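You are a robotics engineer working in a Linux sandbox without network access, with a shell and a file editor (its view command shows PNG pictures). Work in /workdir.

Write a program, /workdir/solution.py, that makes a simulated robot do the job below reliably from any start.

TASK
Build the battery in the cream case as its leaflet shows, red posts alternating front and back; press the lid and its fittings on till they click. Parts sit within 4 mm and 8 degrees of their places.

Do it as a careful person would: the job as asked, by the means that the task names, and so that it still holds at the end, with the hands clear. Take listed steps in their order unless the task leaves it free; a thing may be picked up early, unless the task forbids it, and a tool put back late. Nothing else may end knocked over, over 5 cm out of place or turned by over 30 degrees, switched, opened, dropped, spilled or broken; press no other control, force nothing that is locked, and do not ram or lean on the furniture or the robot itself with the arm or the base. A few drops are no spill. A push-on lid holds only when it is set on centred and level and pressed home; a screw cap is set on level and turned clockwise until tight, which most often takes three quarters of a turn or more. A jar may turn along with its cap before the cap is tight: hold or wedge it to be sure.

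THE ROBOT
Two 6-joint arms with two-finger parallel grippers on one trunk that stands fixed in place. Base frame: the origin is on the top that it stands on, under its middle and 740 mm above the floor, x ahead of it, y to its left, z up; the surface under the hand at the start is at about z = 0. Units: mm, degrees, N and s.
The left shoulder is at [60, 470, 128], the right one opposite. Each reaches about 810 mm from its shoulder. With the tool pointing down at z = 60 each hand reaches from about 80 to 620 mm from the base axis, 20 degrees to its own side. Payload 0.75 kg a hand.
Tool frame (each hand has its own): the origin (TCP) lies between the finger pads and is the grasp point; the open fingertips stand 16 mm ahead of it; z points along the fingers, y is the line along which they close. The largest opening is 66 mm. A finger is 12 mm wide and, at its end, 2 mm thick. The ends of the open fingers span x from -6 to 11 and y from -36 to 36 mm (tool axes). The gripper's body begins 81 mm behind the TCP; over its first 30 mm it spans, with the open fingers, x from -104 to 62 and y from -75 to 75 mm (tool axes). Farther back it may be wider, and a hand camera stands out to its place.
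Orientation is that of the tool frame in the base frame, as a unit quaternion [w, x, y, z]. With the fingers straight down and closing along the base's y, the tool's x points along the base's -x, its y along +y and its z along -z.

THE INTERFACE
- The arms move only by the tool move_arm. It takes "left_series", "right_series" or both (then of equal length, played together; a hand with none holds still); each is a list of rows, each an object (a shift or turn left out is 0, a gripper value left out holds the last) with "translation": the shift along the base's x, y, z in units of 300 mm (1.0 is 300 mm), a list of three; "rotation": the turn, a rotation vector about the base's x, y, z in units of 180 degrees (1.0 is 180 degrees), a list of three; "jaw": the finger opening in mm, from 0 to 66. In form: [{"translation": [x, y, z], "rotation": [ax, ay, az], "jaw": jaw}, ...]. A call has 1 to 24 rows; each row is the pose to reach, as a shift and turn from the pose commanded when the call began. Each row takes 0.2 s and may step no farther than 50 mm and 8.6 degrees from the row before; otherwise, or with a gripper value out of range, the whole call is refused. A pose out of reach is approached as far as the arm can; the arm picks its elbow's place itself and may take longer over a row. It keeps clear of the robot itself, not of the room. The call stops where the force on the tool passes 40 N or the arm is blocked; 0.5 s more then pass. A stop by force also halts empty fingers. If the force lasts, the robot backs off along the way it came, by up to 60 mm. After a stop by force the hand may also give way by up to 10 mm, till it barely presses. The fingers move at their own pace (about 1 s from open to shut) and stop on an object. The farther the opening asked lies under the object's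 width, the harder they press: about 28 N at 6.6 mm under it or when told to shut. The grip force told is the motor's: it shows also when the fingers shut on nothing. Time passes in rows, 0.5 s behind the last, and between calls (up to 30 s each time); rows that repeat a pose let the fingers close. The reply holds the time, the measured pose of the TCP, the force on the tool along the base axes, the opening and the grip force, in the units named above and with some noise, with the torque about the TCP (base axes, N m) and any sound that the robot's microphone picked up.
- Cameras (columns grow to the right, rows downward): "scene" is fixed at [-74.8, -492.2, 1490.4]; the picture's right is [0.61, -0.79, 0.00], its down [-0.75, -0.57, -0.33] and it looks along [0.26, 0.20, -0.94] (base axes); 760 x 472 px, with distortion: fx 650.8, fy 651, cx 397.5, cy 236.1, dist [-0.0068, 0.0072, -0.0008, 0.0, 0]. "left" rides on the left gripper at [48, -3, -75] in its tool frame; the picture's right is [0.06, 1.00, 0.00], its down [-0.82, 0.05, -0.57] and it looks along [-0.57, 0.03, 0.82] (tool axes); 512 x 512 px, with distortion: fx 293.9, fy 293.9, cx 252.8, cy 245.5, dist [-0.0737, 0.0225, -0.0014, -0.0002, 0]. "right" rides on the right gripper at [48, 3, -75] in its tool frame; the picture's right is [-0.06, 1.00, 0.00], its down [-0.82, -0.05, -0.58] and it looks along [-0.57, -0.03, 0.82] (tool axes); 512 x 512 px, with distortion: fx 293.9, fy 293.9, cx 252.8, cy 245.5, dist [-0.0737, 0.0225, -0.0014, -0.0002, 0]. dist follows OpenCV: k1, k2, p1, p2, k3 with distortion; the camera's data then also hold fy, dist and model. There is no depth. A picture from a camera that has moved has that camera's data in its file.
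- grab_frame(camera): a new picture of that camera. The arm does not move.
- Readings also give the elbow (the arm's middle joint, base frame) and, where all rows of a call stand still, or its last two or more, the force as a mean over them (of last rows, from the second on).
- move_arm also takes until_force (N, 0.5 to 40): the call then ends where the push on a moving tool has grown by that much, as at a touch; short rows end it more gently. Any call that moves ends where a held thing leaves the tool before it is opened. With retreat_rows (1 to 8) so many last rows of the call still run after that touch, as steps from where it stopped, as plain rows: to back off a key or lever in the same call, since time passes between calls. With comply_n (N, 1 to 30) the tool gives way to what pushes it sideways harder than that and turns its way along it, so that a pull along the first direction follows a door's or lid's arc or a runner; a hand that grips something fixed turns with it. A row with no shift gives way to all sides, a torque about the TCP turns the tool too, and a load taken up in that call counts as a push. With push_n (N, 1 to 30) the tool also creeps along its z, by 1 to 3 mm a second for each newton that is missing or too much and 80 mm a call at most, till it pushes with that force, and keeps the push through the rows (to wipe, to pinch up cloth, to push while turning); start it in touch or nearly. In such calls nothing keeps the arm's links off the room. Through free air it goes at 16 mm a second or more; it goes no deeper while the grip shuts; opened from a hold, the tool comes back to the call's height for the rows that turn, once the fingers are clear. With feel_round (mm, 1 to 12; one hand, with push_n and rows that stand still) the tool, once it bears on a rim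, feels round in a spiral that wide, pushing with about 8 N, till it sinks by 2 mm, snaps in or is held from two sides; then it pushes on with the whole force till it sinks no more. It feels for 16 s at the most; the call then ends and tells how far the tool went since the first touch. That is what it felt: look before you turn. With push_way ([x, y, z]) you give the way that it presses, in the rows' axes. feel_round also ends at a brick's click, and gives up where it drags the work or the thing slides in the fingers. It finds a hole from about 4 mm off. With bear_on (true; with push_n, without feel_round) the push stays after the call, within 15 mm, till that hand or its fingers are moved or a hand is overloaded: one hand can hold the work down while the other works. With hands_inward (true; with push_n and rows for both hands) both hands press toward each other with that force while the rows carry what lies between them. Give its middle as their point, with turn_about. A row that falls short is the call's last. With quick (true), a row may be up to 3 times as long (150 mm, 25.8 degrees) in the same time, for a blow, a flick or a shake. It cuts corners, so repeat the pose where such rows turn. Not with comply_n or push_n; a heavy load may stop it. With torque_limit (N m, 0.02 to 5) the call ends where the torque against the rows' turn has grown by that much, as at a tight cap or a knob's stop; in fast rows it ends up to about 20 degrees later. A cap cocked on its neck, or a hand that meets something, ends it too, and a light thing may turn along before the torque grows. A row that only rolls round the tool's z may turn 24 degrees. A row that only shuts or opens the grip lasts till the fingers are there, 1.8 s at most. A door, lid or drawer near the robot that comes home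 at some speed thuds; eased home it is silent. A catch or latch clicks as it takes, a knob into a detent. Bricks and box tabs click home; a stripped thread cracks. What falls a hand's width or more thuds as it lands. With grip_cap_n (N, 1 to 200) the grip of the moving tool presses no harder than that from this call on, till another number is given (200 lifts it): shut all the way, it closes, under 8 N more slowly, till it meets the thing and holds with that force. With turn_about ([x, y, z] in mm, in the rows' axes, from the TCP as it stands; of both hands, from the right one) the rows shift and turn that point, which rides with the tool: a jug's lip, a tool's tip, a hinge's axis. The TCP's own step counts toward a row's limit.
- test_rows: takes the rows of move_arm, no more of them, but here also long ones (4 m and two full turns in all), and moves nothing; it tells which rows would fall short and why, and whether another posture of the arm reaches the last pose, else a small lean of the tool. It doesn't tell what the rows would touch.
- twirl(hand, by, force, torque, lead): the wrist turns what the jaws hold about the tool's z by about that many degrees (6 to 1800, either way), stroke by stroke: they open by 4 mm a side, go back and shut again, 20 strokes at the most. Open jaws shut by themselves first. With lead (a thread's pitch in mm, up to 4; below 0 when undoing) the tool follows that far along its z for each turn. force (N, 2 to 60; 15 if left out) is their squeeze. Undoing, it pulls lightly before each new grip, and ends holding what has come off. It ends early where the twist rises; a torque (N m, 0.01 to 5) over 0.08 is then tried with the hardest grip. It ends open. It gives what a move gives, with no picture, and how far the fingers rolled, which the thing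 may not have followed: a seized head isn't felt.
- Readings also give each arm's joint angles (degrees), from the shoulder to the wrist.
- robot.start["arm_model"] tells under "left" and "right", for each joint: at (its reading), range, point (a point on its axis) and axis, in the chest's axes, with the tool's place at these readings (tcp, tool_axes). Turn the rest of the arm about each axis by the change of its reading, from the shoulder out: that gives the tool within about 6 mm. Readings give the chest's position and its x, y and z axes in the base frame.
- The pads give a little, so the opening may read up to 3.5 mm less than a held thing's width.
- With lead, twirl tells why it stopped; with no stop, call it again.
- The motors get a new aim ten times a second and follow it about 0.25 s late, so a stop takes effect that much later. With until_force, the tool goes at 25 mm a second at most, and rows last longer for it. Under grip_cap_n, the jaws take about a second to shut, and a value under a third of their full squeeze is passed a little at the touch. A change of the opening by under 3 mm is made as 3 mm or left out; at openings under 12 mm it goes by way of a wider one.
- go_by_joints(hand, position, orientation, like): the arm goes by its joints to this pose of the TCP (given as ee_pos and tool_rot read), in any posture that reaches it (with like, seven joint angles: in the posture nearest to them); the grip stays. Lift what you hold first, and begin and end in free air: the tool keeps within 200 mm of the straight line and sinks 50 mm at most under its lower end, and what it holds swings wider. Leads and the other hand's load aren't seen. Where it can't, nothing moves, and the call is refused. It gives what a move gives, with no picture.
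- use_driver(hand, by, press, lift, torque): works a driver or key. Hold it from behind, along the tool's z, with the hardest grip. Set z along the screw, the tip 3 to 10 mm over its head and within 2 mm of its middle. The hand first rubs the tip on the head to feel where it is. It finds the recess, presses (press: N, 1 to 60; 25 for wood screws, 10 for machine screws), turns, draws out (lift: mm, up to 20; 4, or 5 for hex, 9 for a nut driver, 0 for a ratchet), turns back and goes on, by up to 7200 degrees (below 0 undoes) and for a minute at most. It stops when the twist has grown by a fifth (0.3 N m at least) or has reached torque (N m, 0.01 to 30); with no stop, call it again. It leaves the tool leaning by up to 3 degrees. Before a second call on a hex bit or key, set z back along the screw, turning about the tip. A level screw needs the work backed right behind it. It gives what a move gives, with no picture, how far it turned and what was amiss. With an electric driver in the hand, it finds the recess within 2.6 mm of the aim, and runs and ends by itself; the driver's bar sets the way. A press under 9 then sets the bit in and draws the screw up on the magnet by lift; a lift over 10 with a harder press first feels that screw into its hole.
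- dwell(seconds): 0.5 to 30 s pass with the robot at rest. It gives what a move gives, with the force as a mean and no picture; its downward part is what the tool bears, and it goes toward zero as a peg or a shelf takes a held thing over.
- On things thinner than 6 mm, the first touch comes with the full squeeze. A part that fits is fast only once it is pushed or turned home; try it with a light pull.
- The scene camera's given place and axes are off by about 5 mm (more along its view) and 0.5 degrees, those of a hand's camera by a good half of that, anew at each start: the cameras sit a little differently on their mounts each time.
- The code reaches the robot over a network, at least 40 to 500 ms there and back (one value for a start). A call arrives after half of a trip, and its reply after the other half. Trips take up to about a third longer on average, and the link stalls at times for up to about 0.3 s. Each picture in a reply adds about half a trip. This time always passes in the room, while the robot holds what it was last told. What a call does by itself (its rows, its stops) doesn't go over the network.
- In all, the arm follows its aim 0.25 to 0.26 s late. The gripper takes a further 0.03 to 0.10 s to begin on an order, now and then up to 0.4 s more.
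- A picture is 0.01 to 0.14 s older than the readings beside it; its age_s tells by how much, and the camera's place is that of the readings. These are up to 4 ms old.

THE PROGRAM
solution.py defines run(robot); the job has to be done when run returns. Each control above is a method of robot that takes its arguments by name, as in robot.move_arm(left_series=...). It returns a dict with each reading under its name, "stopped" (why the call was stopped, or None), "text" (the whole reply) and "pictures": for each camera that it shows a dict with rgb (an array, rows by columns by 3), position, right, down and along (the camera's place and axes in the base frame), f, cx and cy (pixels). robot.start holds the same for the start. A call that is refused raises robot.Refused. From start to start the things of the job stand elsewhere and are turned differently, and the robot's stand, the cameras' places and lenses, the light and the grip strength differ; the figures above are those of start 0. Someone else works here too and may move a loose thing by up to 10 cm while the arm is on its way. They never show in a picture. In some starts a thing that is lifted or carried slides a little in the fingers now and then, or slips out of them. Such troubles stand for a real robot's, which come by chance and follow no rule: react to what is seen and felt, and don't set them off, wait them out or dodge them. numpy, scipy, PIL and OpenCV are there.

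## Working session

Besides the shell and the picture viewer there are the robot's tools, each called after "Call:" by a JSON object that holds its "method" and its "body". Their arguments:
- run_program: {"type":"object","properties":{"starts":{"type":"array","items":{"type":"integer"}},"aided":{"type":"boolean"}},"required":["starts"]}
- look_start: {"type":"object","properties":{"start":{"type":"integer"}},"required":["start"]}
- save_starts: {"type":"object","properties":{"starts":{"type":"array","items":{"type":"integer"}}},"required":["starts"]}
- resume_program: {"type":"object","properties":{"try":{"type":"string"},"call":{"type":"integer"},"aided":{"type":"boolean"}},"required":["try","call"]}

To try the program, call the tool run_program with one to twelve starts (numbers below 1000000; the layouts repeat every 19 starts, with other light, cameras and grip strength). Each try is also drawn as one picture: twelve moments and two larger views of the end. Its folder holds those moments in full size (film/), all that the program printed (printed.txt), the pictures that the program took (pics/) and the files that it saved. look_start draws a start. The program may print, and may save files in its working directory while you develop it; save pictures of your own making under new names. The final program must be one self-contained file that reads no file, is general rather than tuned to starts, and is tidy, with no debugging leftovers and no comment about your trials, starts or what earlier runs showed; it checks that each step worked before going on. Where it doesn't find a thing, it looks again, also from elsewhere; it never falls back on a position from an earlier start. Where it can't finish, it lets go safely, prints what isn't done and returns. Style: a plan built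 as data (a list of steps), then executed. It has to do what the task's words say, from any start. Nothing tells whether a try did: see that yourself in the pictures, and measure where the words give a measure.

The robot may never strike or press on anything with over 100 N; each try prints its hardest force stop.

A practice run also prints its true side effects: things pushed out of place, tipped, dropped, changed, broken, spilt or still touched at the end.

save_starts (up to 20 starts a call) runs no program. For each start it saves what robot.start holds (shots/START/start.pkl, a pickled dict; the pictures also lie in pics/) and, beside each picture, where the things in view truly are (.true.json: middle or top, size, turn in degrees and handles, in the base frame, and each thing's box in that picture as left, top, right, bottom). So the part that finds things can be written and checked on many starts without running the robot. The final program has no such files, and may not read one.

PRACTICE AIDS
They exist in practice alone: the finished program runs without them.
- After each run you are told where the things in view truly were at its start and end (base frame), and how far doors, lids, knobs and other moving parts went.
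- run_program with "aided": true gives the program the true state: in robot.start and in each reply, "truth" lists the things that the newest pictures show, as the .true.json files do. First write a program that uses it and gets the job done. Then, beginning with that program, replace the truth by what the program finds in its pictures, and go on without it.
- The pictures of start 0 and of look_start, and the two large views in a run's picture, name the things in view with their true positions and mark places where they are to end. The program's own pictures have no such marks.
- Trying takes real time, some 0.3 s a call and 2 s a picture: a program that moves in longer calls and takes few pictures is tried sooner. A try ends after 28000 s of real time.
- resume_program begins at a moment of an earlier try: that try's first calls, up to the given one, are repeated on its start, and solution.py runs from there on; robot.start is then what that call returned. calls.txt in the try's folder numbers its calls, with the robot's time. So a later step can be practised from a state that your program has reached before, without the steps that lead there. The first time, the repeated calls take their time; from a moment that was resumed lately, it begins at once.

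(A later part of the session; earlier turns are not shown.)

```bash
cd /workdir/dev; cat parts/p5*.py parts/p6_*.py parts/p6a*.py
```

```text
# ---------------------------------------------------------------- grips and the room they need

class Grip:
    """A way to hold a part: the turns of the hand, the place of the pads' middle, the fingertips' lowest height,
    the width held and how much wider the fingers open for it. The hand may lean along the part, roll across
    it and slide along it."""

    def __init__(self, yaws, pads, tips, width, extra, lean=40, rolls=(0,), slides=(0,)):
        self.width, self.opening, self.holds = width, min(width + extra, 66), []
        for lean, roll, slide, yaw in itertools.product(range(-lean, lean + 1, 10), rolls, slides, yaws):
            R = pointing(yaw, lean) @ rx(np.radians(roll))
            reach = (pads[2] - tips - abs(R[2, :2]) @ (5.75, self.opening / 2 + 2)) / -R[2, 2]
            if reach > 2:
                cost = (lean / 20) ** 2 + abs(roll) / 7 + abs(slide) / 15
                self.holds.append((pose(R, np.add(pads, (slide, 0, 0)) - R @ (2.7, 0, 16 - reach)), cost))


class Kind:
    """A sort of part: its shape and colours, the turns that leave it alike, how it is held, a red mark that
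    tells its ends apart, and the poses other than standing in which it may come to rest."""

    def __init__(self, shape, colours, turns, grips, spare_grips=(), load=0., mark=None, falls=()):
        self.shape, self.colours, self.turns, self.mark, self.load = shape, colours, turns, mark, load
        self.grips, self.spare_grips, self.falls = list(grips), list(spare_grips), list(falls)
        self.points = shape.edge_points(np.array([0, 0, 1e3]))[::4, :3]
        self.middle = np.array([0, 0, self.points[:, 2].max() / 2])
        self.span = np.linalg.norm(self.points, axis=1).max()
        self.round = len(turns) > 2


def lying(axis, degrees, height, middle):
    """A part turned over, with a point of its upright axis at a height above the table."""
    R = axis(np.radians(degrees))
    return pose(R, (0, 0, height) - R @ (0, 0, middle))


ALL_ROUND = range(0, 360, 30)
METAL = ('lead', 'dark')
KINDS = {
    'case': Kind(case_shape(), METAL + ('cream', 'blue', 'red'), (0,), []),
    'lid': Kind(lid_shape(), ('blue', 'dark', 'red'), (0,), [Grip((0, 180), (-4, 9, 34.5), 29.5, 26, 12, 20)],
                load=.4, mark=(-70, -POST_Y - 11.5, 27)),
    'pack': Kind(pack_shape(), METAL + ('red', 'cream'), (0,), [Grip((0, 180), (0, 0, 97.5), 91.5, 52, 14, 20)],
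                 [Grip((90, 270), (0, 0, 61), 50, 23, 22)], load=1., mark=(0, -POST_Y, 81),
                 falls=[lying(ry, tilt, height, 52) for tilt, height in ((90, 13), (-90, 13), (79, 25), (-79, 25))]),
    'strip': Kind(strip_shape(), ('yellow',), (0, 180), [Grip((0, 180), (0, 0, 15.5), 10.5, 18, 13)],
                  [Grip((0, 180), (0, 0, 15), 9, 18, 9, slides=(-25, 0, 25)),
                   Grip((0, 180), (0, 0, 14), 2.5, 21, 9, 20, (-28, 28), (-25, 0, 25))]),
    'eye': Kind(eye_shape(), ('green',), ALL_ROUND, [Grip(ALL_ROUND, (0, 0, 13), 9, 16.6, 13, 30)],
                [Grip(ALL_ROUND, (0, 0, 12), 5, 16.6, 9, 50)]),
    'red cap': Kind(cap_shape(RED), ('red',), ALL_ROUND, [Grip(ALL_ROUND, (0, 0, 16), 9, 24, 13)],
                    [Grip(ALL_ROUND, (0, 0, 17), 10, 24, 9, 50)]),
    'black cap': Kind(cap_shape(-BRIGHT), METAL, ALL_ROUND, [Grip(ALL_ROUND, (0, 0, 16), 9, 24, 13)],
                      [Grip(ALL_ROUND, (0, 0, 17), 10, 24, 9, 50)]),
    'link': Kind(link_shape(), METAL, (0, 180), [Grip((0, 180), (0, 0, 7), 2.5, 17, 13)],
                 [Grip((90, 270), (0, 0, 7), 2.5, 46, 11), Grip((0, 180), (0, 0, 7.5), 2.5, 17, 8, slides=(-14, 0, 14)),
                  Grip((0, 180), (0, 0, 9), 2, 18, 8, 20, (-14, 14), (-14, 0, 14))]),
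    'pillar': Kind(pillar_shape(), METAL, ALL_ROUND, [Grip(ALL_ROUND, (0, 0, 29), 21, 15, 14)],
                   [Grip(ALL_ROUND, (0, 0, 31), 24, 15, 9, 50)]),
}

# The gripper's rail, motor, cameras and wrist as boxes in the tool's frame.
HAND_BODY = [((-18, -75, -100), (20, 75, -70)), ((-35, -40, -105), (35, 40, -90)), ((42, -9, -95), (62, 9, -73)),
             ((-112, -25, -140), (-60, 25, -93)), ((-40, -30, -215), (25, 30, -105))]


def hand_points(width):
    """Points on the gripper, each with the room it is to keep."""
    points = []
    for z in (16, 11, 6, 0, -8, -17, -27, -38, -50, -62):
        x0, x1, y0, y1 = (np.interp(-z, -np.array(FINGER)[:, 0], column) for column in np.array(FINGER)[:, 1:].T)
        points += [(x, side * (width / 2 + y), z, np.interp(-z, (-16, 20), (1, 3)))
                   for side in (-1, 1) for x in np.linspace(x0, x1, 3 if z > -20 else 4) for y in (y0, y1)]
    for low, high in HAND_BODY:
        axes = [np.linspace(a, b, int((b - a) / 22) + 2) for a, b in zip(low, high)]
        grid = np.stack(np.meshgrid(*axes), -1).reshape(-1, 3)
        points += [(*p, 7) for p in grid[((grid == low) | (grid == high)).any(1)]]
    return np.array(points)


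OPEN_HAND = hand_points(66)


def room(points, T, obstacles):
    """What is left at each point, moved by T, of the room it is to keep; 20 mm count as plenty."""
    world = apply(T, points[:, :3])
    low, high = world.min(0) - 30, world.max(0) + 30
    left = np.full(len(points), 20.)
    for shape, where, span in obstacles:
        if (where[:3, 3] > low - span).all() and (where[:3, 3] < high + span).all():
            near = np.linalg.norm(world - where[:3, 3], axis=1) < span + 30
            if near.any():
                left[near] = np.minimum(left[near], shape.distance(apply(inv(where), world[near])) - points[near, 3])
    return left


def strain(arm, T):
    """0 for an easy posture, growing toward the ends of the joints' ranges, and infinite beyond them."""
    q = arm.model.joints(T)
    spare = np.degrees(np.minimum(q - LOWEST, HIGHEST - q))
    if spare.min() < 0 or arm.elbow_room(q) < 5 or apart(arm.model.tool(q), T)[0] > 1:
        return np.inf
    return ((1 - spare / (10, 10, 25, 10, 15, 12)).clip(0) ** 2).sum() * 3


def backed(T, gap):
    """The pose drawn back from what it grips, as nearly straight up as the fingers' faces allow."""
    way = (0, 0, 1) - T[2, 1] * T[:3, 1]
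    return shifted(T, *way * gap / way[2])


# ---------------------------------------------------------------- what lies on the bench

class Part:
    """A thing of the job: its pose, unless it is lost, and what it is fitted to."""

    def __init__(self, kind):
        self.kind, self.T, self.lost = kind, None, True
        self.on, self.seat = None, None
        self.tried = []

    @property
    def shape(self):
        return KINDS[self.kind].shape

    @property
    def solid(self):
        return self.shape, self.T, KINDS[self.kind].span

    @property
    def middle(self):
        return apply(self.T, KINDS[self.kind].middle)


class Bench:
    """The two arms and all that is known to stand on the bench."""

    def __init__(self, robot, kinds):
        self.left, self.right = Arm(robot, 'left'), Arm(robot, 'right')
        self.parts = [Part(kind) for kind in ['case'] + kinds]
        self.case, self.lid = self.parts[0], self.parts[1 + kinds.index('lid')]
        self.tape, self.spots = np.inf, np.zeros((0, 3))
        self.enclose(place(y=self.right.wall), [(-900, 900, 520)])

    def other(self, arm):
        return self.left if arm is self.right else self.right

    def loose(self, kind=None):
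        return [part for part in self.parts if part.on is None and kind in (None, part.kind)]

    def base(self, step):
        return self.lid if step.on == 'lid' else self.case

    def known(self, but=None):
        return [part for part in self.parts if not part.lost and part is not but]

    def enclose(self, wall, boards):
        """Notes what is fixed: the table, the robot's mast and feet, the wall, and the leaflets, which lean back."""
        table, side, leaflets, lean = Shape(), Shape(), Shape(), np.radians(24)
        table.box(-900, 900, -900, 900, -100, 0)
        table.cylinder(0, 0, 55, 0, 600)
        for x, y, _ in SHOULDER.values():
            table.cylinder(x, y, 100, 0, 20)
            table.cylinder(x, y, 70, 0, 170)
        side.box(-900, 900, -300, 0, 0, 900)
        for y0, y1, x in boards:
            leaflets.box(x * np.cos(lean), x + 200, y0, y1, 0, x * np.sin(lean) + 330)
        self.fixtures = [(table, np.eye(4), 2e3), (side, wall, 2e3), (leaflets, pose(ry(lean)), 2e3)]
        self.right.wall = apply(wall, [(-100, 0, 0), (60, 0, 0)])[:, 1].max()

    def measure(self, chart):
        """Takes from a chart of the whole bench where the mat ends, the tape that bounds this workplace, and bare spots."""
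        seen = chart.count(COLOURS, 0) + .01
        mat = cv2.morphologyEx(np.uint8(chart.count(('mat',), 0) / seen > .2), cv2.MORPH_OPEN, np.ones((4, 4)))
        x, y = chart.floor[0, :, 0], chart.floor[:, 0, 1]
        ends = y[mat.argmax(0)]
        near, far = (np.median(ends[abs(x - at) < 80]) for at in (260, 440))
        slope = np.clip((far - near) / 180, -.08, .08)
        feet = np.maximum(x[-1 - mat[:, ::-1].argmax(1)], 500)
        feet = cv2.morphologyEx(cv2.medianBlur(np.float32(feet), 5), cv2.MORPH_CLOSE, np.ones((91, 1)))
        feet = feet.ravel()[:len(y) // 10 * 10].reshape(-1, 10).min(1) // 6 * 6
        cuts = np.r_[0, np.nonzero(np.diff(feet))[0] + 1, len(feet)]
        self.enclose(place(260, near, 0, np.degrees(slope)), [(y[10 * i], y[10 * j - 1] + 2, feet[i]) for i, j in zip(cuts, cuts[1:])])
        stripe = (chart.count(('yellow',), 0) / seen > .5).mean(1) * (y > 100)
        self.tape = y[stripe.argmax()] if stripe.max() > .15 else np.inf
        mat |= chart.covered([part.solid for part in self.known() if abs(part.T[2, 3]) < 3], 12)
        clear = cv2.distanceTransform(mat, cv2.DIST_L2, 3) * chart.CELL
        self.spots = np.dstack([chart.floor[..., :2], clear])[::8, ::8].reshape(-1, 3)

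    def obstacles(self, but=None):
        return self.fixtures + [part.solid for part in self.known(but)]

    def is_taken(self, kind, T, but=None):
        """Whether a part at T would lie within another."""
        core = apply(T, KINDS[kind].middle + .6 * (KINDS[kind].points - KINDS[kind].middle))
        return any((other.shape.distance(apply(inv(other.T), core)) < 0).mean() > .15 for other in self.known(but))

    def neighbours(self, T, views, but=None):
        """The parts that may hide a thing at T in these views."""
        eyes = np.array([view.T[:3, 3] for view in views])
        rays = (eyes[:, None] + np.linspace(.4, 1, 8)[:, None] * (T[:3, 3] - eyes)[:, None]).reshape(-1, 3)
        return [(other.shape, other.T) for other in self.known(but) if np.linalg.norm((rays - other.T[:3, 3])[:, :2], axis=1).min() < 110]

    def put(self, part, T):
        """Notes a part's pose, and that of all that is fitted to it."""
        part.T, part.lost = T, False
        for other in self.parts:
            if other.on is part:
                self.put(other, T @ other.seat)

    def lose(self, part):
        part.lost = True
        for other in self.parts:
            if other.on is part:
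                self.lose(other)

    def fit(self, part, T, views, mm, good=.5):
        """The part's best pose within about that many millimetres of T."""
        kind = KINDS[part.kind]
        height, rock = (mm, .7 * mm) if part.kind == 'pack' or tilt_of(T) > 20 else (.6, .5)
        world = carried(spread((mm, mm, height), (rock, rock, 1.5 * mm)), pose(T[:3, :3].T, kind.middle))
        free = np.diag([1, 1, 1, 1, 1, not kind.round])
        return locate(views, part.shape, T, free @ world @ free + spread(.01, .01), self.neighbours(T, views, part), good,
                      widths=(6, 4, 3, 2, 1.5, 1, 1)[2 * (mm < 4):])

    def confirm(self, part, views, mm):
        fit = self.fit(part, part.T, views, mm)
        note('confirm', part.kind, round(fit.score, 2), fit.count, tw(inv(part.T) @ fit.T))
        if fit.score < .38:
            self.lose(part)
            raise Trouble('the %s is not where it was' % part.kind)
        self.put(part, fit.T)


# ---------------------------------------------------------------- finding things in pictures

def level_grid(x0, x1, y0, y1, z, cell):
    """Points of a level plane; rows run along y, columns along x."""
    x, y = np.meshgrid(np.arange(x0, x1, cell), np.arange(y0, y1, cell))
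    return np.stack([x, y, 0 * x + z], -1).astype(np.float32)


def rim_template(yaw, scale, cell):
    half = int(104 / cell)
    x, y, _ = np.moveaxis(level_grid(-half * cell, (half + 1) * cell, -half * cell, (half + 1) * cell, 0, cell) @ rz(np.radians(yaw)), -1, 0) / scale
    across = np.minimum(abs(abs(x)[..., None] - (0, 28, 56, 84)).min(2), abs(abs(y) - 39.5))
    outside = np.maximum(abs(x) - 84, abs(y) - 39.5).clip(0)
    lines = np.exp(-.5 * (np.maximum(across, outside) / 3) ** 2)
    near = outside < 8
    lines = (lines - lines[near].mean()) * near
    return (lines / abs(lines).sum()).astype(np.float32)


def find_case(view, cell=2.5):
    """The open case in one picture, by the bright lines of its rim; either end may be taken for +."""
    x, y, _ = view.on_level([(253, 140)], 92)[0]
    grid = level_grid(x - 260, x + 260, y - 260, y + 260, 92, cell)
    pixels = view.pixels(grid)
    white = np.log(sample(cv2.GaussianBlur(view.rgb.min(2), (0, 0), .8), pixels) + 20)
    ridges = cv2.morphologyEx(white, cv2.MORPH_TOPHAT, cv2.getStructuringElement(cv2.MORPH_ELLIPSE, (5, 5)))
    ridges = (ridges / (ridges + .15) * view.shows(pixels)).astype(np.float32)
    peaks = []
    for yaw in range(0, 180, 4):
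        for scale in (.95, 1, 1.05):
            match = cv2.filter2D(ridges, -1, rim_template(yaw, scale, cell), borderType=cv2.BORDER_CONSTANT)
            peaks.append((match.max(), match.argmax(), yaw, scale))
    best, tried = Fit(None, None, 0, 0), []
    doubt = carried(spread((2.5, 2.5, 6), (3, 3, 1.5)), place(z=92))
    for _, index, yaw, scale in sorted(peaks, reverse=True):
        rim = view.T[:3, 3] + (grid.reshape(-1, 3)[index] - view.T[:3, 3]) / scale
        if best.score > .7 or len(tried) == 4:
            break
        if all(np.linalg.norm(rim - other) > 14 for other in tried):
            tried.append(rim)
            fit = locate([view], KINDS['case'].shape, place(*rim - (0, 0, 92), yaw), doubt, good=.72)
            for fit in [fit] + [refine([view], KINDS['case'].shape, fit.T @ place(x), doubt) for x in (-28, 28)]:
                best = fit if fit.score > best.score and fit.count > 150 else best
    return best


def sight_case(view, guess):
    """The open case near a guess or anywhere else in the picture. A fit that is off by one cell also looks fair."""
    shape, doubt = KINDS['case'].shape, carried(spread(3, 1.2), place(z=92))
    fit = locate([view], shape, guess, doubt, good=.7, searches=1)
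    fit = max([fit] + [refine([view], shape, fit.T @ place(x), doubt) for x in (-28, 28)], key=lambda fit: fit.score)
    if fit.score < .78:
        fit = max(fit, find_case(view), key=lambda fit: fit.score)
    return fit if fit.T[:3, 0] @ guess[:3, 0] > 0 else Fit(fit.T @ place(yaw=180), fit.covariance, fit.score, fit.count)


def label_side(views, T):
    """Above 0 where the case's blue label and red + are on the side -y of T, below 0 where they are on the other."""
    def patch(xs, zs):
        return np.array([(x, -40.8, z) for x in xs for z in zs])
    patches = patch(range(-40, 41, 5), (24, 30, 36, 57)), patch((-76, -62), (60, 74)), patch(range(-40, 41, 10), (64, 84))
    evidence = 0
    for way, face in ((1, T), (-1, T @ place(yaw=180))):
        found = []
        for view in views:
            eye, pixels = apply(inv(face), view.T[:3, 3]), [view.pixels(apply(face, points)) for points in patches]
            if -eye[1] - 41 > .2 * np.linalg.norm(eye) and view.shows(np.vstack(pixels)).all():
                label, plus, plain = (np.log(sample(view.rgb, at) + 10).mean(0) for at in pixels)
                found.append((label - plain) @ BLUE + (plus - plain) @ RED)
        if found:
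            evidence += way * (max(found) - .18)
    return evidence


# Each colour as its lead in green and in blue over the mat's, in logarithms of the camera's values.
SHADES = {'mat': [(0, 0)], 'wood': [(-.05, -.5), (-.03, -.25)], 'cream': [(-.04, -.045)], 'lead': [(-.065, .055)], 'dark': [],
          'red': [(-.46, -.72), (-.3, -.42)], 'yellow': [(.3, -.85), (.17, -.55)], 'blue': [(-.11, .62), (-.1, .42)],
          'green': [(.3, .13), (.19, .08)]}
COLOURS = list(SHADES)


def chroma(view):
    logs = np.log(cv2.GaussianBlur(view.rgb.astype(np.float32), (0, 0), 1.) + 4)
    return logs @ np.float32([GREEN, BLUE, BRIGHT * .577]).T


def mat_colour(views):
    """The commonest colour of the bench, in the pictures of one camera."""
    grid, found = level_grid(100, 500, -560, 400, 0, 8).reshape(-1, 3), []
    for view in views:
        pixels = view.pixels(grid)
        found.append(sample(chroma(view), pixels)[view.shows(pixels), :2])
    counts, green, blue = np.histogram2d(*np.vstack(found).T, bins=120, range=((-.3, .3), (-.3, .3)))
    i, j = np.unravel_index(cv2.GaussianBlur(counts, (0, 0), 2).argmax(), counts.shape)
    return np.array([green[i], blue[j]]) + .0025


def colour_labels(view, mat):
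    """The index in COLOURS of each pixel; one more than the last where the fingers are."""
    values = chroma(view) - np.float32([*mat, 0])
    shades = [(index, shade) for index, name in enumerate(COLOURS) for shade in SHADES[name]]
    nearest = np.argmin([(values[..., 0] - g) ** 2 + (values[..., 1] - b) ** 2 for _, (g, b) in shades], 0)
    labels = np.uint8([index for index, _ in shades])[nearest]
    light = values[..., 2]
    usual = np.percentile(light[view.masked == 0], 65)
    labels[(light < usual - 1.25) & np.isin(labels, [COLOURS.index(name) for name in ('mat', 'cream', 'lead')])] = COLOURS.index('dark')
    labels[view.masked > 0] = len(COLOURS)
    return labels


class Chart:
    """For each cell of the space over the bench, how many pictures show which colour along a ray through it.
    A cell within a part shows that part's colour from everywhere; one through which the mat is seen is empty."""

    CELL, LAYER = 2., 6.

    def __init__(self, views, mats, x0=-40, x1=640, y0=-760, y1=420):
        self.views, self.origin = views, np.array([x0, y0, self.LAYER / 2])
        blocks = level_grid(x0 + 1.5 * self.CELL, x1, y0 + 1.5 * self.CELL, y1, 0, 4 * self.CELL)
        self.votes = np.zeros((19, 4 * blocks.shape[0], 4 * blocks.shape[1], len(COLOURS)), np.uint8)
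        self.floor = level_grid(x0, x0 + self.CELL * self.votes.shape[2], y0, y0 + self.CELL * self.votes.shape[1], 0, self.CELL)
        one_hot = np.eye(len(COLOURS) + 1, len(COLOURS), dtype=np.uint8)
        for view in views:
            if view.labels is None:
                view.labels = colour_labels(view, mats[view.hand])
            near = np.linalg.norm(blocks - view.T[:3, 3], axis=2) < 540
            left, top, wide, high = cv2.boundingRect(near.astype(np.uint8))
            window = blocks[top:top + high, left:left + wide]
            for layer, votes in enumerate(self.votes if wide else ()):
                pixels = view.pixels(window + (0, 0, (layer + .5) * self.LAYER)).clip(-500, 1000).astype(np.float32)
                seen = cv2.remap(view.labels, cv2.resize(pixels, None, fx=4, fy=4), None, cv2.INTER_NEAREST, borderValue=len(COLOURS))
                votes[4 * top:4 * (top + high), 4 * left:4 * (left + wide)] += one_hot.take(seen, 0)

    def count(self, colours, layers=slice(None)):
        return sum(self.votes[layers, ..., COLOURS.index(name)] for name in colours)

    def share(self, colours):
        """How surely each cell is filled with one of these colours, from 0 to 1."""
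        pro, ground = self.count(colours).astype(np.float32), self.count(('mat', 'wood'))
        return pro / (.7 * pro + 1.2 * ground + .3 * self.count(COLOURS) + .4)

    def cells(self, x, y, z):
        return tuple(np.round((value - origin) / step).astype(int).clip(0, size - 1) for value, origin, step, size
                     in zip((z, y, x), self.origin[::-1], (self.LAYER, self.CELL, self.CELL), self.votes.shape))

    def covered(self, things, margin):
        """The floor's cells under these things, or within a margin of them."""
        mask = np.zeros(self.floor.shape[:2], bool)
        for shape, T, span in things:
            near = np.linalg.norm(self.floor - T[:3, 3], axis=2) < span + margin
            mask[near] |= shape.distance(apply(inv(T), self.floor[near] + (0, 0, 10))) < margin
        return mask

    def candidates(self, kind, rest, free):
        """The poses on the free floor, best first, in which a part resting so would fill cells of its colours,
        with others around."""
        rng, span = np.random.default_rng(0), np.abs(apply(rest, kind.points)).max(0) + 14
        points = rng.uniform(-1, 1, (9000, 3)) * span
        points[:, 2] = (abs(points[:, 2]) // self.LAYER + .5) * self.LAYER
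        points = points[(points[:, 2] > rest[2, 3] * (rest[2, 2] > .9)) & (points[:, 2] < 112)]
        depth = kind.shape.distance(apply(inv(rest), points))
        inside, around = points[(depth < -1) & (depth > -9)], points[(depth > 3) & (depth < 11)]
        share, red = self.share(kind.colours) * free, self.share(('red',))

        def merit(spots, samples):
            def mean(volume, points):
                c, s = np.cos(np.radians(spots[:, 2:])), np.sin(np.radians(spots[:, 2:]))
                x, y, z = points.T
                return volume[self.cells(spots[:, :1] + c * x - s * y, spots[:, 1:2] + s * x + c * y, z)].mean(1)
            mark = 0 if kind.mark is None else .4 * (mean(red, apply(rest, kind.mark + np.outer((-5, 0, 5), (1, 0, 0)))) - .5)
            return mean(share, inside[:samples]) - mean(share, around[:samples]) + mark

        stride = 1 + int(span[:2].max() / 45)
        level = share[self.cells(0, 0, apply(rest, kind.middle)[2])[0]]
        rows, columns = np.nonzero(((level > .45) & (cv2.blur(level, (int(span[:2].max() * 1.2),) * 2) < level - .12))[::stride, ::stride])
        seeds = np.c_[columns, rows] * stride * self.CELL + self.origin[:2]
        period = 1 if kind.round and rest[2, 2] ** 2 > .9 else 360 // len(kind.turns) if rest[2, 2] > .9 else 360
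        yaws = np.arange(0, period, 9)
        scores = np.array([merit(np.c_[seeds, np.full(len(seeds), yaw)], 60) for yaw in yaws])
        while True:
            scores[:, ~free[rows * stride, columns * stride]] = -1
            if not scores.size or scores.max() < .2:
                return
            turn, seed = np.unravel_index(scores.argmax(), scores.shape)
            first = spot = np.r_[seeds[seed], yaws[turn]]
            for scatter in (1, 1, .5, .25):
                spots = spot + rng.standard_normal((120, 3)) * scatter * (2 * stride, 2 * stride, 8 * (period > 1))
                values = merit(spots, 400)
                spot = spots[np.argsort(-values)[:5]].mean(0)
            yield values.max(), place(spot[0], spot[1], 0, spot[2]) @ rest
            for x, y, yaw in (first, spot):
                alike = abs((yaws - yaw + period / 2) % period - period / 2) < 30
                scores[np.ix_(alike, np.hypot(*(seeds - (x, y)).T) < .55 * span[:2].min())] = -1

    def best_views(self, kind, T, count=6, within=1500):
        """The nearest pictures that hold most of a part."""
        points = apply(T, kind.points[::3])
        ranks = [np.linalg.norm(view.T[:3, 3] - points.mean(0)) / (view.shows(view.pixels(points)).mean() + .01) ** 2 for view in self.views]
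        return [self.views[i] for i in np.argsort(ranks)[:count][::-1] if ranks[i] < within]
```

```bash
cd /workdir/dev; cat parts/p7*.py
```

```text
# ---------------------------------------------------------------- picking and seating

HOME = {'left': pose(pointing(-20), (300, 400, 300)), 'right': pose(pointing(15), (330, -400, 270))}
CLEAR_HEIGHT = 165


class Plan:
    """A grip for a part: by which arm, the tool's pose in the part's frame, and what speaks against it."""

    def __init__(self, arm, grip, hold, cost):
        self.arm, self.grip, self.hold, self.cost = arm, grip, hold, cost


class Hands:
    """Moves parts about without touching anything else."""

    def __init__(self, bench):
        self.bench = bench
        self.held = self.plan = self.origin = self.in_hand = None

    def load_of(self, arm):
        return (self.held.kind, self.in_hand) if self.held and self.plan.arm is arm else ()

    def moving_points(self, width, kind=None, in_hand=None):
        points = hand_points(width)
        if kind is not None:
            load = apply(in_hand, KINDS[kind].points)
            points = np.vstack([points, np.c_[load, np.full(len(load), 4)]])
        return points

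    def least_room(self, arm, path, points, obstacles):
        return min(min(room(points, arm.model.tool(q), obstacles).min(), arm.elbow_room(q)) for q in path)

    def is_free(self, arm, path, points, obstacles):
        return self.least_room(arm, path, points, obstacles) > 0

    def travel_height(self, kind=None, in_hand=None):
        return CLEAR_HEIGHT + (16 if kind is None else max(np.linalg.norm(in_hand[:3, 3]) - 25 * (kind == 'pack'), 16))

    def raised(self, arm, T, height):
        """The pose lifted to a height and, where that is out of reach or near a wall, shifted into the arm's easy range."""
        up = shifted(T, z=max(height - T[2, 3], 0))
        outward = (up[:3, 3] - SHOULDER[arm.hand]) * (1, 1, 0)
        radius = np.linalg.norm(outward)
        for far in range(0, 210, 15):
            for turn in (180, 0, 50, -50, 130, -130, 90, -90)[:1 + 7 * bool(far)]:
                goal = shifted(up, *rz(np.radians(turn)) @ outward * far / radius)
                if np.hypot(*(goal[:3, 3] - SHOULDER[arm.hand])[:2]) > 205:
                    q = arm.model.joints(goal)
                    if q[2] > np.radians(52) and arm.elbow_room(q) > 8 and room(OPEN_HAND, goal, self.bench.fixtures).min() > 6:
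                        return goal
        return up

    def travel(self, arm, T, jaw=None):
        """Goes through free air to T: directly, by a higher way or by way of the arm's home."""
        other = self.bench.other(arm)
        if apart(other.tool, HOME[other.hand])[0] > 40:
            self.park(other)
        load = self.load_of(arm)
        points, obstacles = self.moving_points(max(arm.width, jaw or 0), *load), self.bench.obstacles(self.held)
        goal, home = arm.model.joints(T), arm.model.joints(HOME[arm.hand])
        high = [arm.model.joints(self.raised(arm, A, max(arm.tool[2, 3], T[2, 3]) + 50)) for A in (arm.tool, T)]
        middle = [np.r_[(arm.q[0] + goal[0]) / 2, home[1:5], q[5]] for q in (arm.q, goal)]
        best = None
        for stops in ([], high, middle, [high[0], *middle, high[1]], [high[0], np.r_[home[:5], arm.q[5]], np.r_[home[:5], goal[5]], high[1]]):
            stops = [arm.q, *stops, goal]
            path = [q for a, b in zip(stops, stops[1:]) for q in arm.split(a, b)]
            least = self.least_room(arm, path, points, obstacles)
            if best is None or least > best[0]:
                best = least, path
            if least > min(5, self.least_room(arm, [arm.q, goal], points, obstacles) - 1):
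                break
        arrived = best[0] > -4 and arm.follow(best[1], jaw)
        if load:
            self.check_held()
        if not arrived:
            note('  travel', best[0], arm.reply['text'][-300:])
            raise Trouble('no free way for the %s arm' % arm.hand)

    def rise(self, arm):
        """Lifts the hand, and what it holds, straight up and then out of the way."""
        load = self.load_of(arm)
        height = self.travel_height(*load)
        for _ in range(3):
            if arm.tool[2, 3] < height - 15:
                up = shifted(arm.tool, z=min(35, height - arm.tool[2, 3]))
                arm.follow(arm.straight(arm.tool, up, 15) + arm.straight(up, self.raised(arm, up, height)))
            if load:
                self.check_held()
        if arm.tool[2, 3] < height - 30:
            raise Trouble('the %s hand is stuck' % arm.hand)
        if arm.adrift:
            before = arm.tool
            arm.anchor(forward(arm.hand, arm.aim))
            note('  anchor jump', tw(inv(before) @ arm.tool), arm.reply['time'])

    def park(self, arm):
        self.rise(arm)
        points = self.moving_points(arm.width)
        goal = arm.model.joints(HOME[arm.hand])
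        path = arm.split(arm.q, goal)
        if not self.is_free(arm, path, points, self.bench.obstacles()):
            path = arm.split(arm.q, np.r_[goal[:5], arm.q[5]])
            path += arm.split(path[-1], goal)
        arm.follow(path)

    def stance(self, arm, T, width, obstacles):
        """What speaks against having the tool at T: a strained posture or little room."""
        cost = strain(arm, T)
        if np.isfinite(cost):
            points = hand_points(width)
            left = room(points, T, obstacles)
            cost += np.inf if left.min() < 0 else (1 - left[points[:, 2] < -5].min() / 12).clip(0) ** 2 * 2
        return cost + strain(arm, shifted(T, z=35)) / 3 if np.isfinite(cost) else cost

    def way_in(self, arm, T, height, gap=35):
        up = backed(T, gap)
        top = self.raised(arm, up, height)
        return top, arm.straight(top, up, 25), arm.straight(up, T, 12)

    def grips(self, arm, part, grips):
        """All grips that this arm could take of a part where it lies, the best first."""
        obstacles, plans = self.bench.obstacles(part), []
        for grip in grips:
            for hold, cost in grip.holds:
                cost += self.stance(arm, part.T @ hold, grip.opening + 2, obstacles)
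                cost += sum(np.allclose(hold, tried) for tried in part.tried) / 2
                if np.isfinite(cost):
                    plans.append(Plan(arm, grip, hold, cost + .1 * abs(arm.model.joints(part.T @ hold)[5] - arm.q[5])))
        return sorted(plans, key=lambda plan: plan.cost)

    def can_go(self, arm, T, width, kind, in_hand, obstacles, gap=35):
        """Whether the way down to T and back is free, with and without the part."""
        top, upper, lower = self.way_in(arm, T, self.travel_height(kind, in_hand), gap)
        return (np.isfinite(strain(arm, top))
                and self.is_free(arm, lower, hand_points(width), obstacles)
                and self.is_free(arm, [arm.model.joints(top)] + upper, self.moving_points(width, kind, in_hand), obstacles)
                and arm.allows(arm.split(arm.q, arm.model.joints(top)) + upper + lower))

    def seatings(self, arm, part, in_hand, width, step):
        """The turns in which a held part could go to its seat, the best first."""
        base, obstacles, found = self.bench.base(step), self.bench.obstacles(part), []
        for turn in KINDS[part.kind].turns:
            seat = step.seat @ place(yaw=turn)
            T = base.T @ seat @ inv(in_hand)
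            cost = self.stance(arm, T, width + 7, obstacles) + strain(arm, shifted(T, z=step.depth + 10)) / 3
            if np.isfinite(cost):
                under_camera = apply(inv(base.T) @ T, (65, 0, 0))
                found.append((cost + max(abs(under_camera[0]) - 70, 0) / 25 + max(abs(under_camera[1]) - 40, 0) / 50, seat))
        return sorted(found, key=lambda item: item[0])

    def plan_for_seat(self, part, step):
        """The best grip by which the right arm can both lift the part and seat it."""
        arm, options = self.bench.right, []
        for plan in self.grips(arm, part, KINDS[part.kind].grips)[:12]:
            for cost, seat in self.seatings(arm, part, inv(plan.hold), plan.grip.width, step)[:1]:
                options.append((plan.cost + cost, plan, seat))
        for _, plan, seat in sorted(options, key=lambda item: item[0]):
            if self.can_go(arm, part.T @ plan.hold, plan.grip.opening, part.kind, inv(plan.hold), self.bench.obstacles(part)):
                return plan
        return None

    def see_held(self, arm, view, mm=.7, degrees=1.):
        """Finds the held part between the fingers anew; it may have slid or turned there."""
        self.check_held()
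        kind, guess = KINDS[self.held.kind], arm.tool @ self.in_hand
        pads = adjoint(inv(self.in_hand) @ pose(p=(2.7, 0, 9)))
        others = self.bench.neighbours(guess, [view], self.held)
        fit = refine([view], kind.shape, guess, pads @ spread(mm, degrees) @ pads.T, others)
        if fit.score < .5:
            wider = locate([view], kind.shape, guess, pads @ spread((4, 1, 4), (2, 7, 2)) @ pads.T, others, good=.55)
            fit = wider if wider.score > fit.score + .08 else fit
        if fit.score > .3:
            self.in_hand = inv(arm.tool) @ fit.T
        self.held.T = arm.tool @ self.in_hand
        return fit

    def landings(self, arm, part, in_hand, width, count=24):
        """Poses on bare mat, within the reach of this arm and the right one, in which the part could be set down."""
        kind, obstacles = KINDS[part.kind], self.bench.obstacles(part)
        radius = np.hypot(*kind.points[:, :2].T).max()
        ring = np.array([(r * np.cos(a), r * np.sin(a), 8, 14) for r in (0, radius) for a in np.arange(0, 6.2, .4)])
        spots = self.bench.spots[(self.bench.spots[:, 2] > radius + 5) & (self.bench.spots[:, 1] < self.bench.tape), :2]
        awkward = np.max([abs(np.hypot(*(spots - SHOULDER[hand][:2]).T) - 350) for hand in (arm.hand, 'right')], 0)
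        awkward += .15 * np.hypot(*(spots - part.T[:2, 3]).T)
        chosen, found, parts = [], [], [other.solid for other in self.bench.known(part)]
        for spot in spots[np.argsort(awkward)]:
            if len(chosen) < count and all(np.hypot(*(spot - other)) > 30 for other in chosen) and room(ring, place(*spot), parts).min() > 0:
                chosen.append(spot)
                poses = [place(*spot, 0, yaw) for yaw in range(0, 360, 30)]
                found += [(self.stance(arm, T @ inv(in_hand), width, obstacles), T) for T in poses]
        return sorted((item for item in found if np.isfinite(item[0])), key=lambda item: item[0])

    def plan_relay(self, part, step, away_from=None):
        """A grip by either arm and a landing where the right arm can take the part, and for a step to its seat."""
        kind, origin, obstacles = KINDS[part.kind], part.T, self.bench.obstacles(part)
        plans = [plan for arm in (self.bench.right, self.bench.left) for plan in self.grips(arm, part, kind.grips + kind.spare_grips)]
        for plan in sorted(plans, key=lambda plan: plan.cost)[:30]:
            def free(T):
                return self.can_go(plan.arm, T @ plan.hold, plan.grip.opening, part.kind, inv(plan.hold), obstacles)
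            options = []
            for cost, T in self.landings(plan.arm, part, inv(plan.hold), plan.grip.opening + 2)[:60] if free(origin) else ():
                part.T = T
                cost += 0 if away_from is None else 1e3 / np.linalg.norm(part.middle - away_from.middle)
                options += [(cost + after.cost, T) for after in self.grips(self.bench.right, part, kind.grips)[:1]]
            for _, part.T in sorted(options, key=lambda item: item[0])[:8]:
                if free(part.T) and (step is None or self.plan_for_seat(part, step)):
                    landing, part.T = part.T, origin
                    return part, plan, landing
            part.T = origin
        return None

    def plan_clearing(self, part, step):
        """A relay of the loose neighbour that keeps the fingers from this part."""
        for other in sorted(self.bench.loose(), key=lambda other: np.inf if other.lost else np.linalg.norm(other.middle - part.middle))[1:5]:
            if other is not self.bench.case and not other.lost:
                other.lost = True
                helps = self.plan_for_seat(part, step) or self.plan_relay(part, step)
                other.lost = False
                relay = helps and self.plan_relay(other, None, part)
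                if relay:
                    return relay
        return None

    def pick(self, part, plan):
        arm, grip = plan.arm, plan.grip
        part.tried.append(plan.hold)
        top, _, _ = self.way_in(arm, part.T @ plan.hold, self.travel_height())
        self.travel(arm, top, grip.opening)
        views = []
        for gap in (None, 38, 0):
            T = part.T @ plan.hold
            if gap == 0:
                arm.settle(backed(T, 20), (2.7, 0, 12), within=1.2, turned=1.5, rounds=3)
            if gap is not None and not arm.line(backed(T, gap + 1.5), 30 if gap else 12):
                raise Trouble('something is in the way of the fingers')
            if gap != 0:
                views.append(arm.look())
                self.bench.confirm(part, views, 2 if gap else 5)
        arm.settle(T, (2.7, 0, 12))
        self.bench.confirm(part, [arm.look()], 1.5)
        self.in_hand = inv(arm.tool) @ part.T
        width = arm.jaws(0)
        if not -4 < width - grip.width < 2.5:
            arm.jaws(grip.opening)
            raise Trouble('the fingers shut to %.0f mm on the %s' % (width, part.kind))
        self.held, self.plan, self.origin, arm.load = part, plan, part.T, KINDS[part.kind].load
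        self.in_hand[1, 3] = inv(plan.hold)[1, 3]
        self.rise(arm)
        self.see_held(arm, arm.look(2), 1.2, 2.)

    def check_held(self):
        part, arm = self.held, self.plan.arm
        if arm.width < self.plan.grip.width - 6 or 'left the tool' in arm.reply['text']:
            part.T, part.lost, self.held, arm.load = arm.tool @ self.in_hand, True, None, 0.
            raise Trouble('the %s slipped out of the fingers' % part.kind)

    def release(self, arm, width):
        self.held.T = arm.tool @ self.in_hand
        self.held, arm.load = None, 0.
        arm.jaws(width)
        self.rise(arm)

    def set_down(self, landing):
        arm, part = self.plan.arm, self.held
        self.travel(arm, self.way_in(arm, landing @ inv(self.in_hand), self.travel_height(part.kind, self.in_hand))[0])
        for gap in (15, -1.5):
            self.see_held(arm, arm.look(2))
            arm.line(shifted(landing @ inv(self.in_hand), z=gap), 25 if gap > 0 else 6, free=gap > 0)
        self.release(arm, self.plan.grip.opening)
        self.bench.confirm(part, [arm.look()], 3)

    def put_back(self):
        """Sets the held part down where it stood or, if that was no firm stand, on a bare spot."""
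        arm, width = self.plan.arm, self.plan.grip.opening + 2
        self.rise(arm)
        if tilt_of(self.origin) < 3 and np.isfinite(self.stance(arm, self.origin @ inv(self.in_hand), width, self.bench.obstacles(self.held))):
            return self.set_down(self.origin)
        self.set_down((self.landings(arm, self.held, self.in_hand, width, 8) + [(0, self.origin)])[0][1])
```

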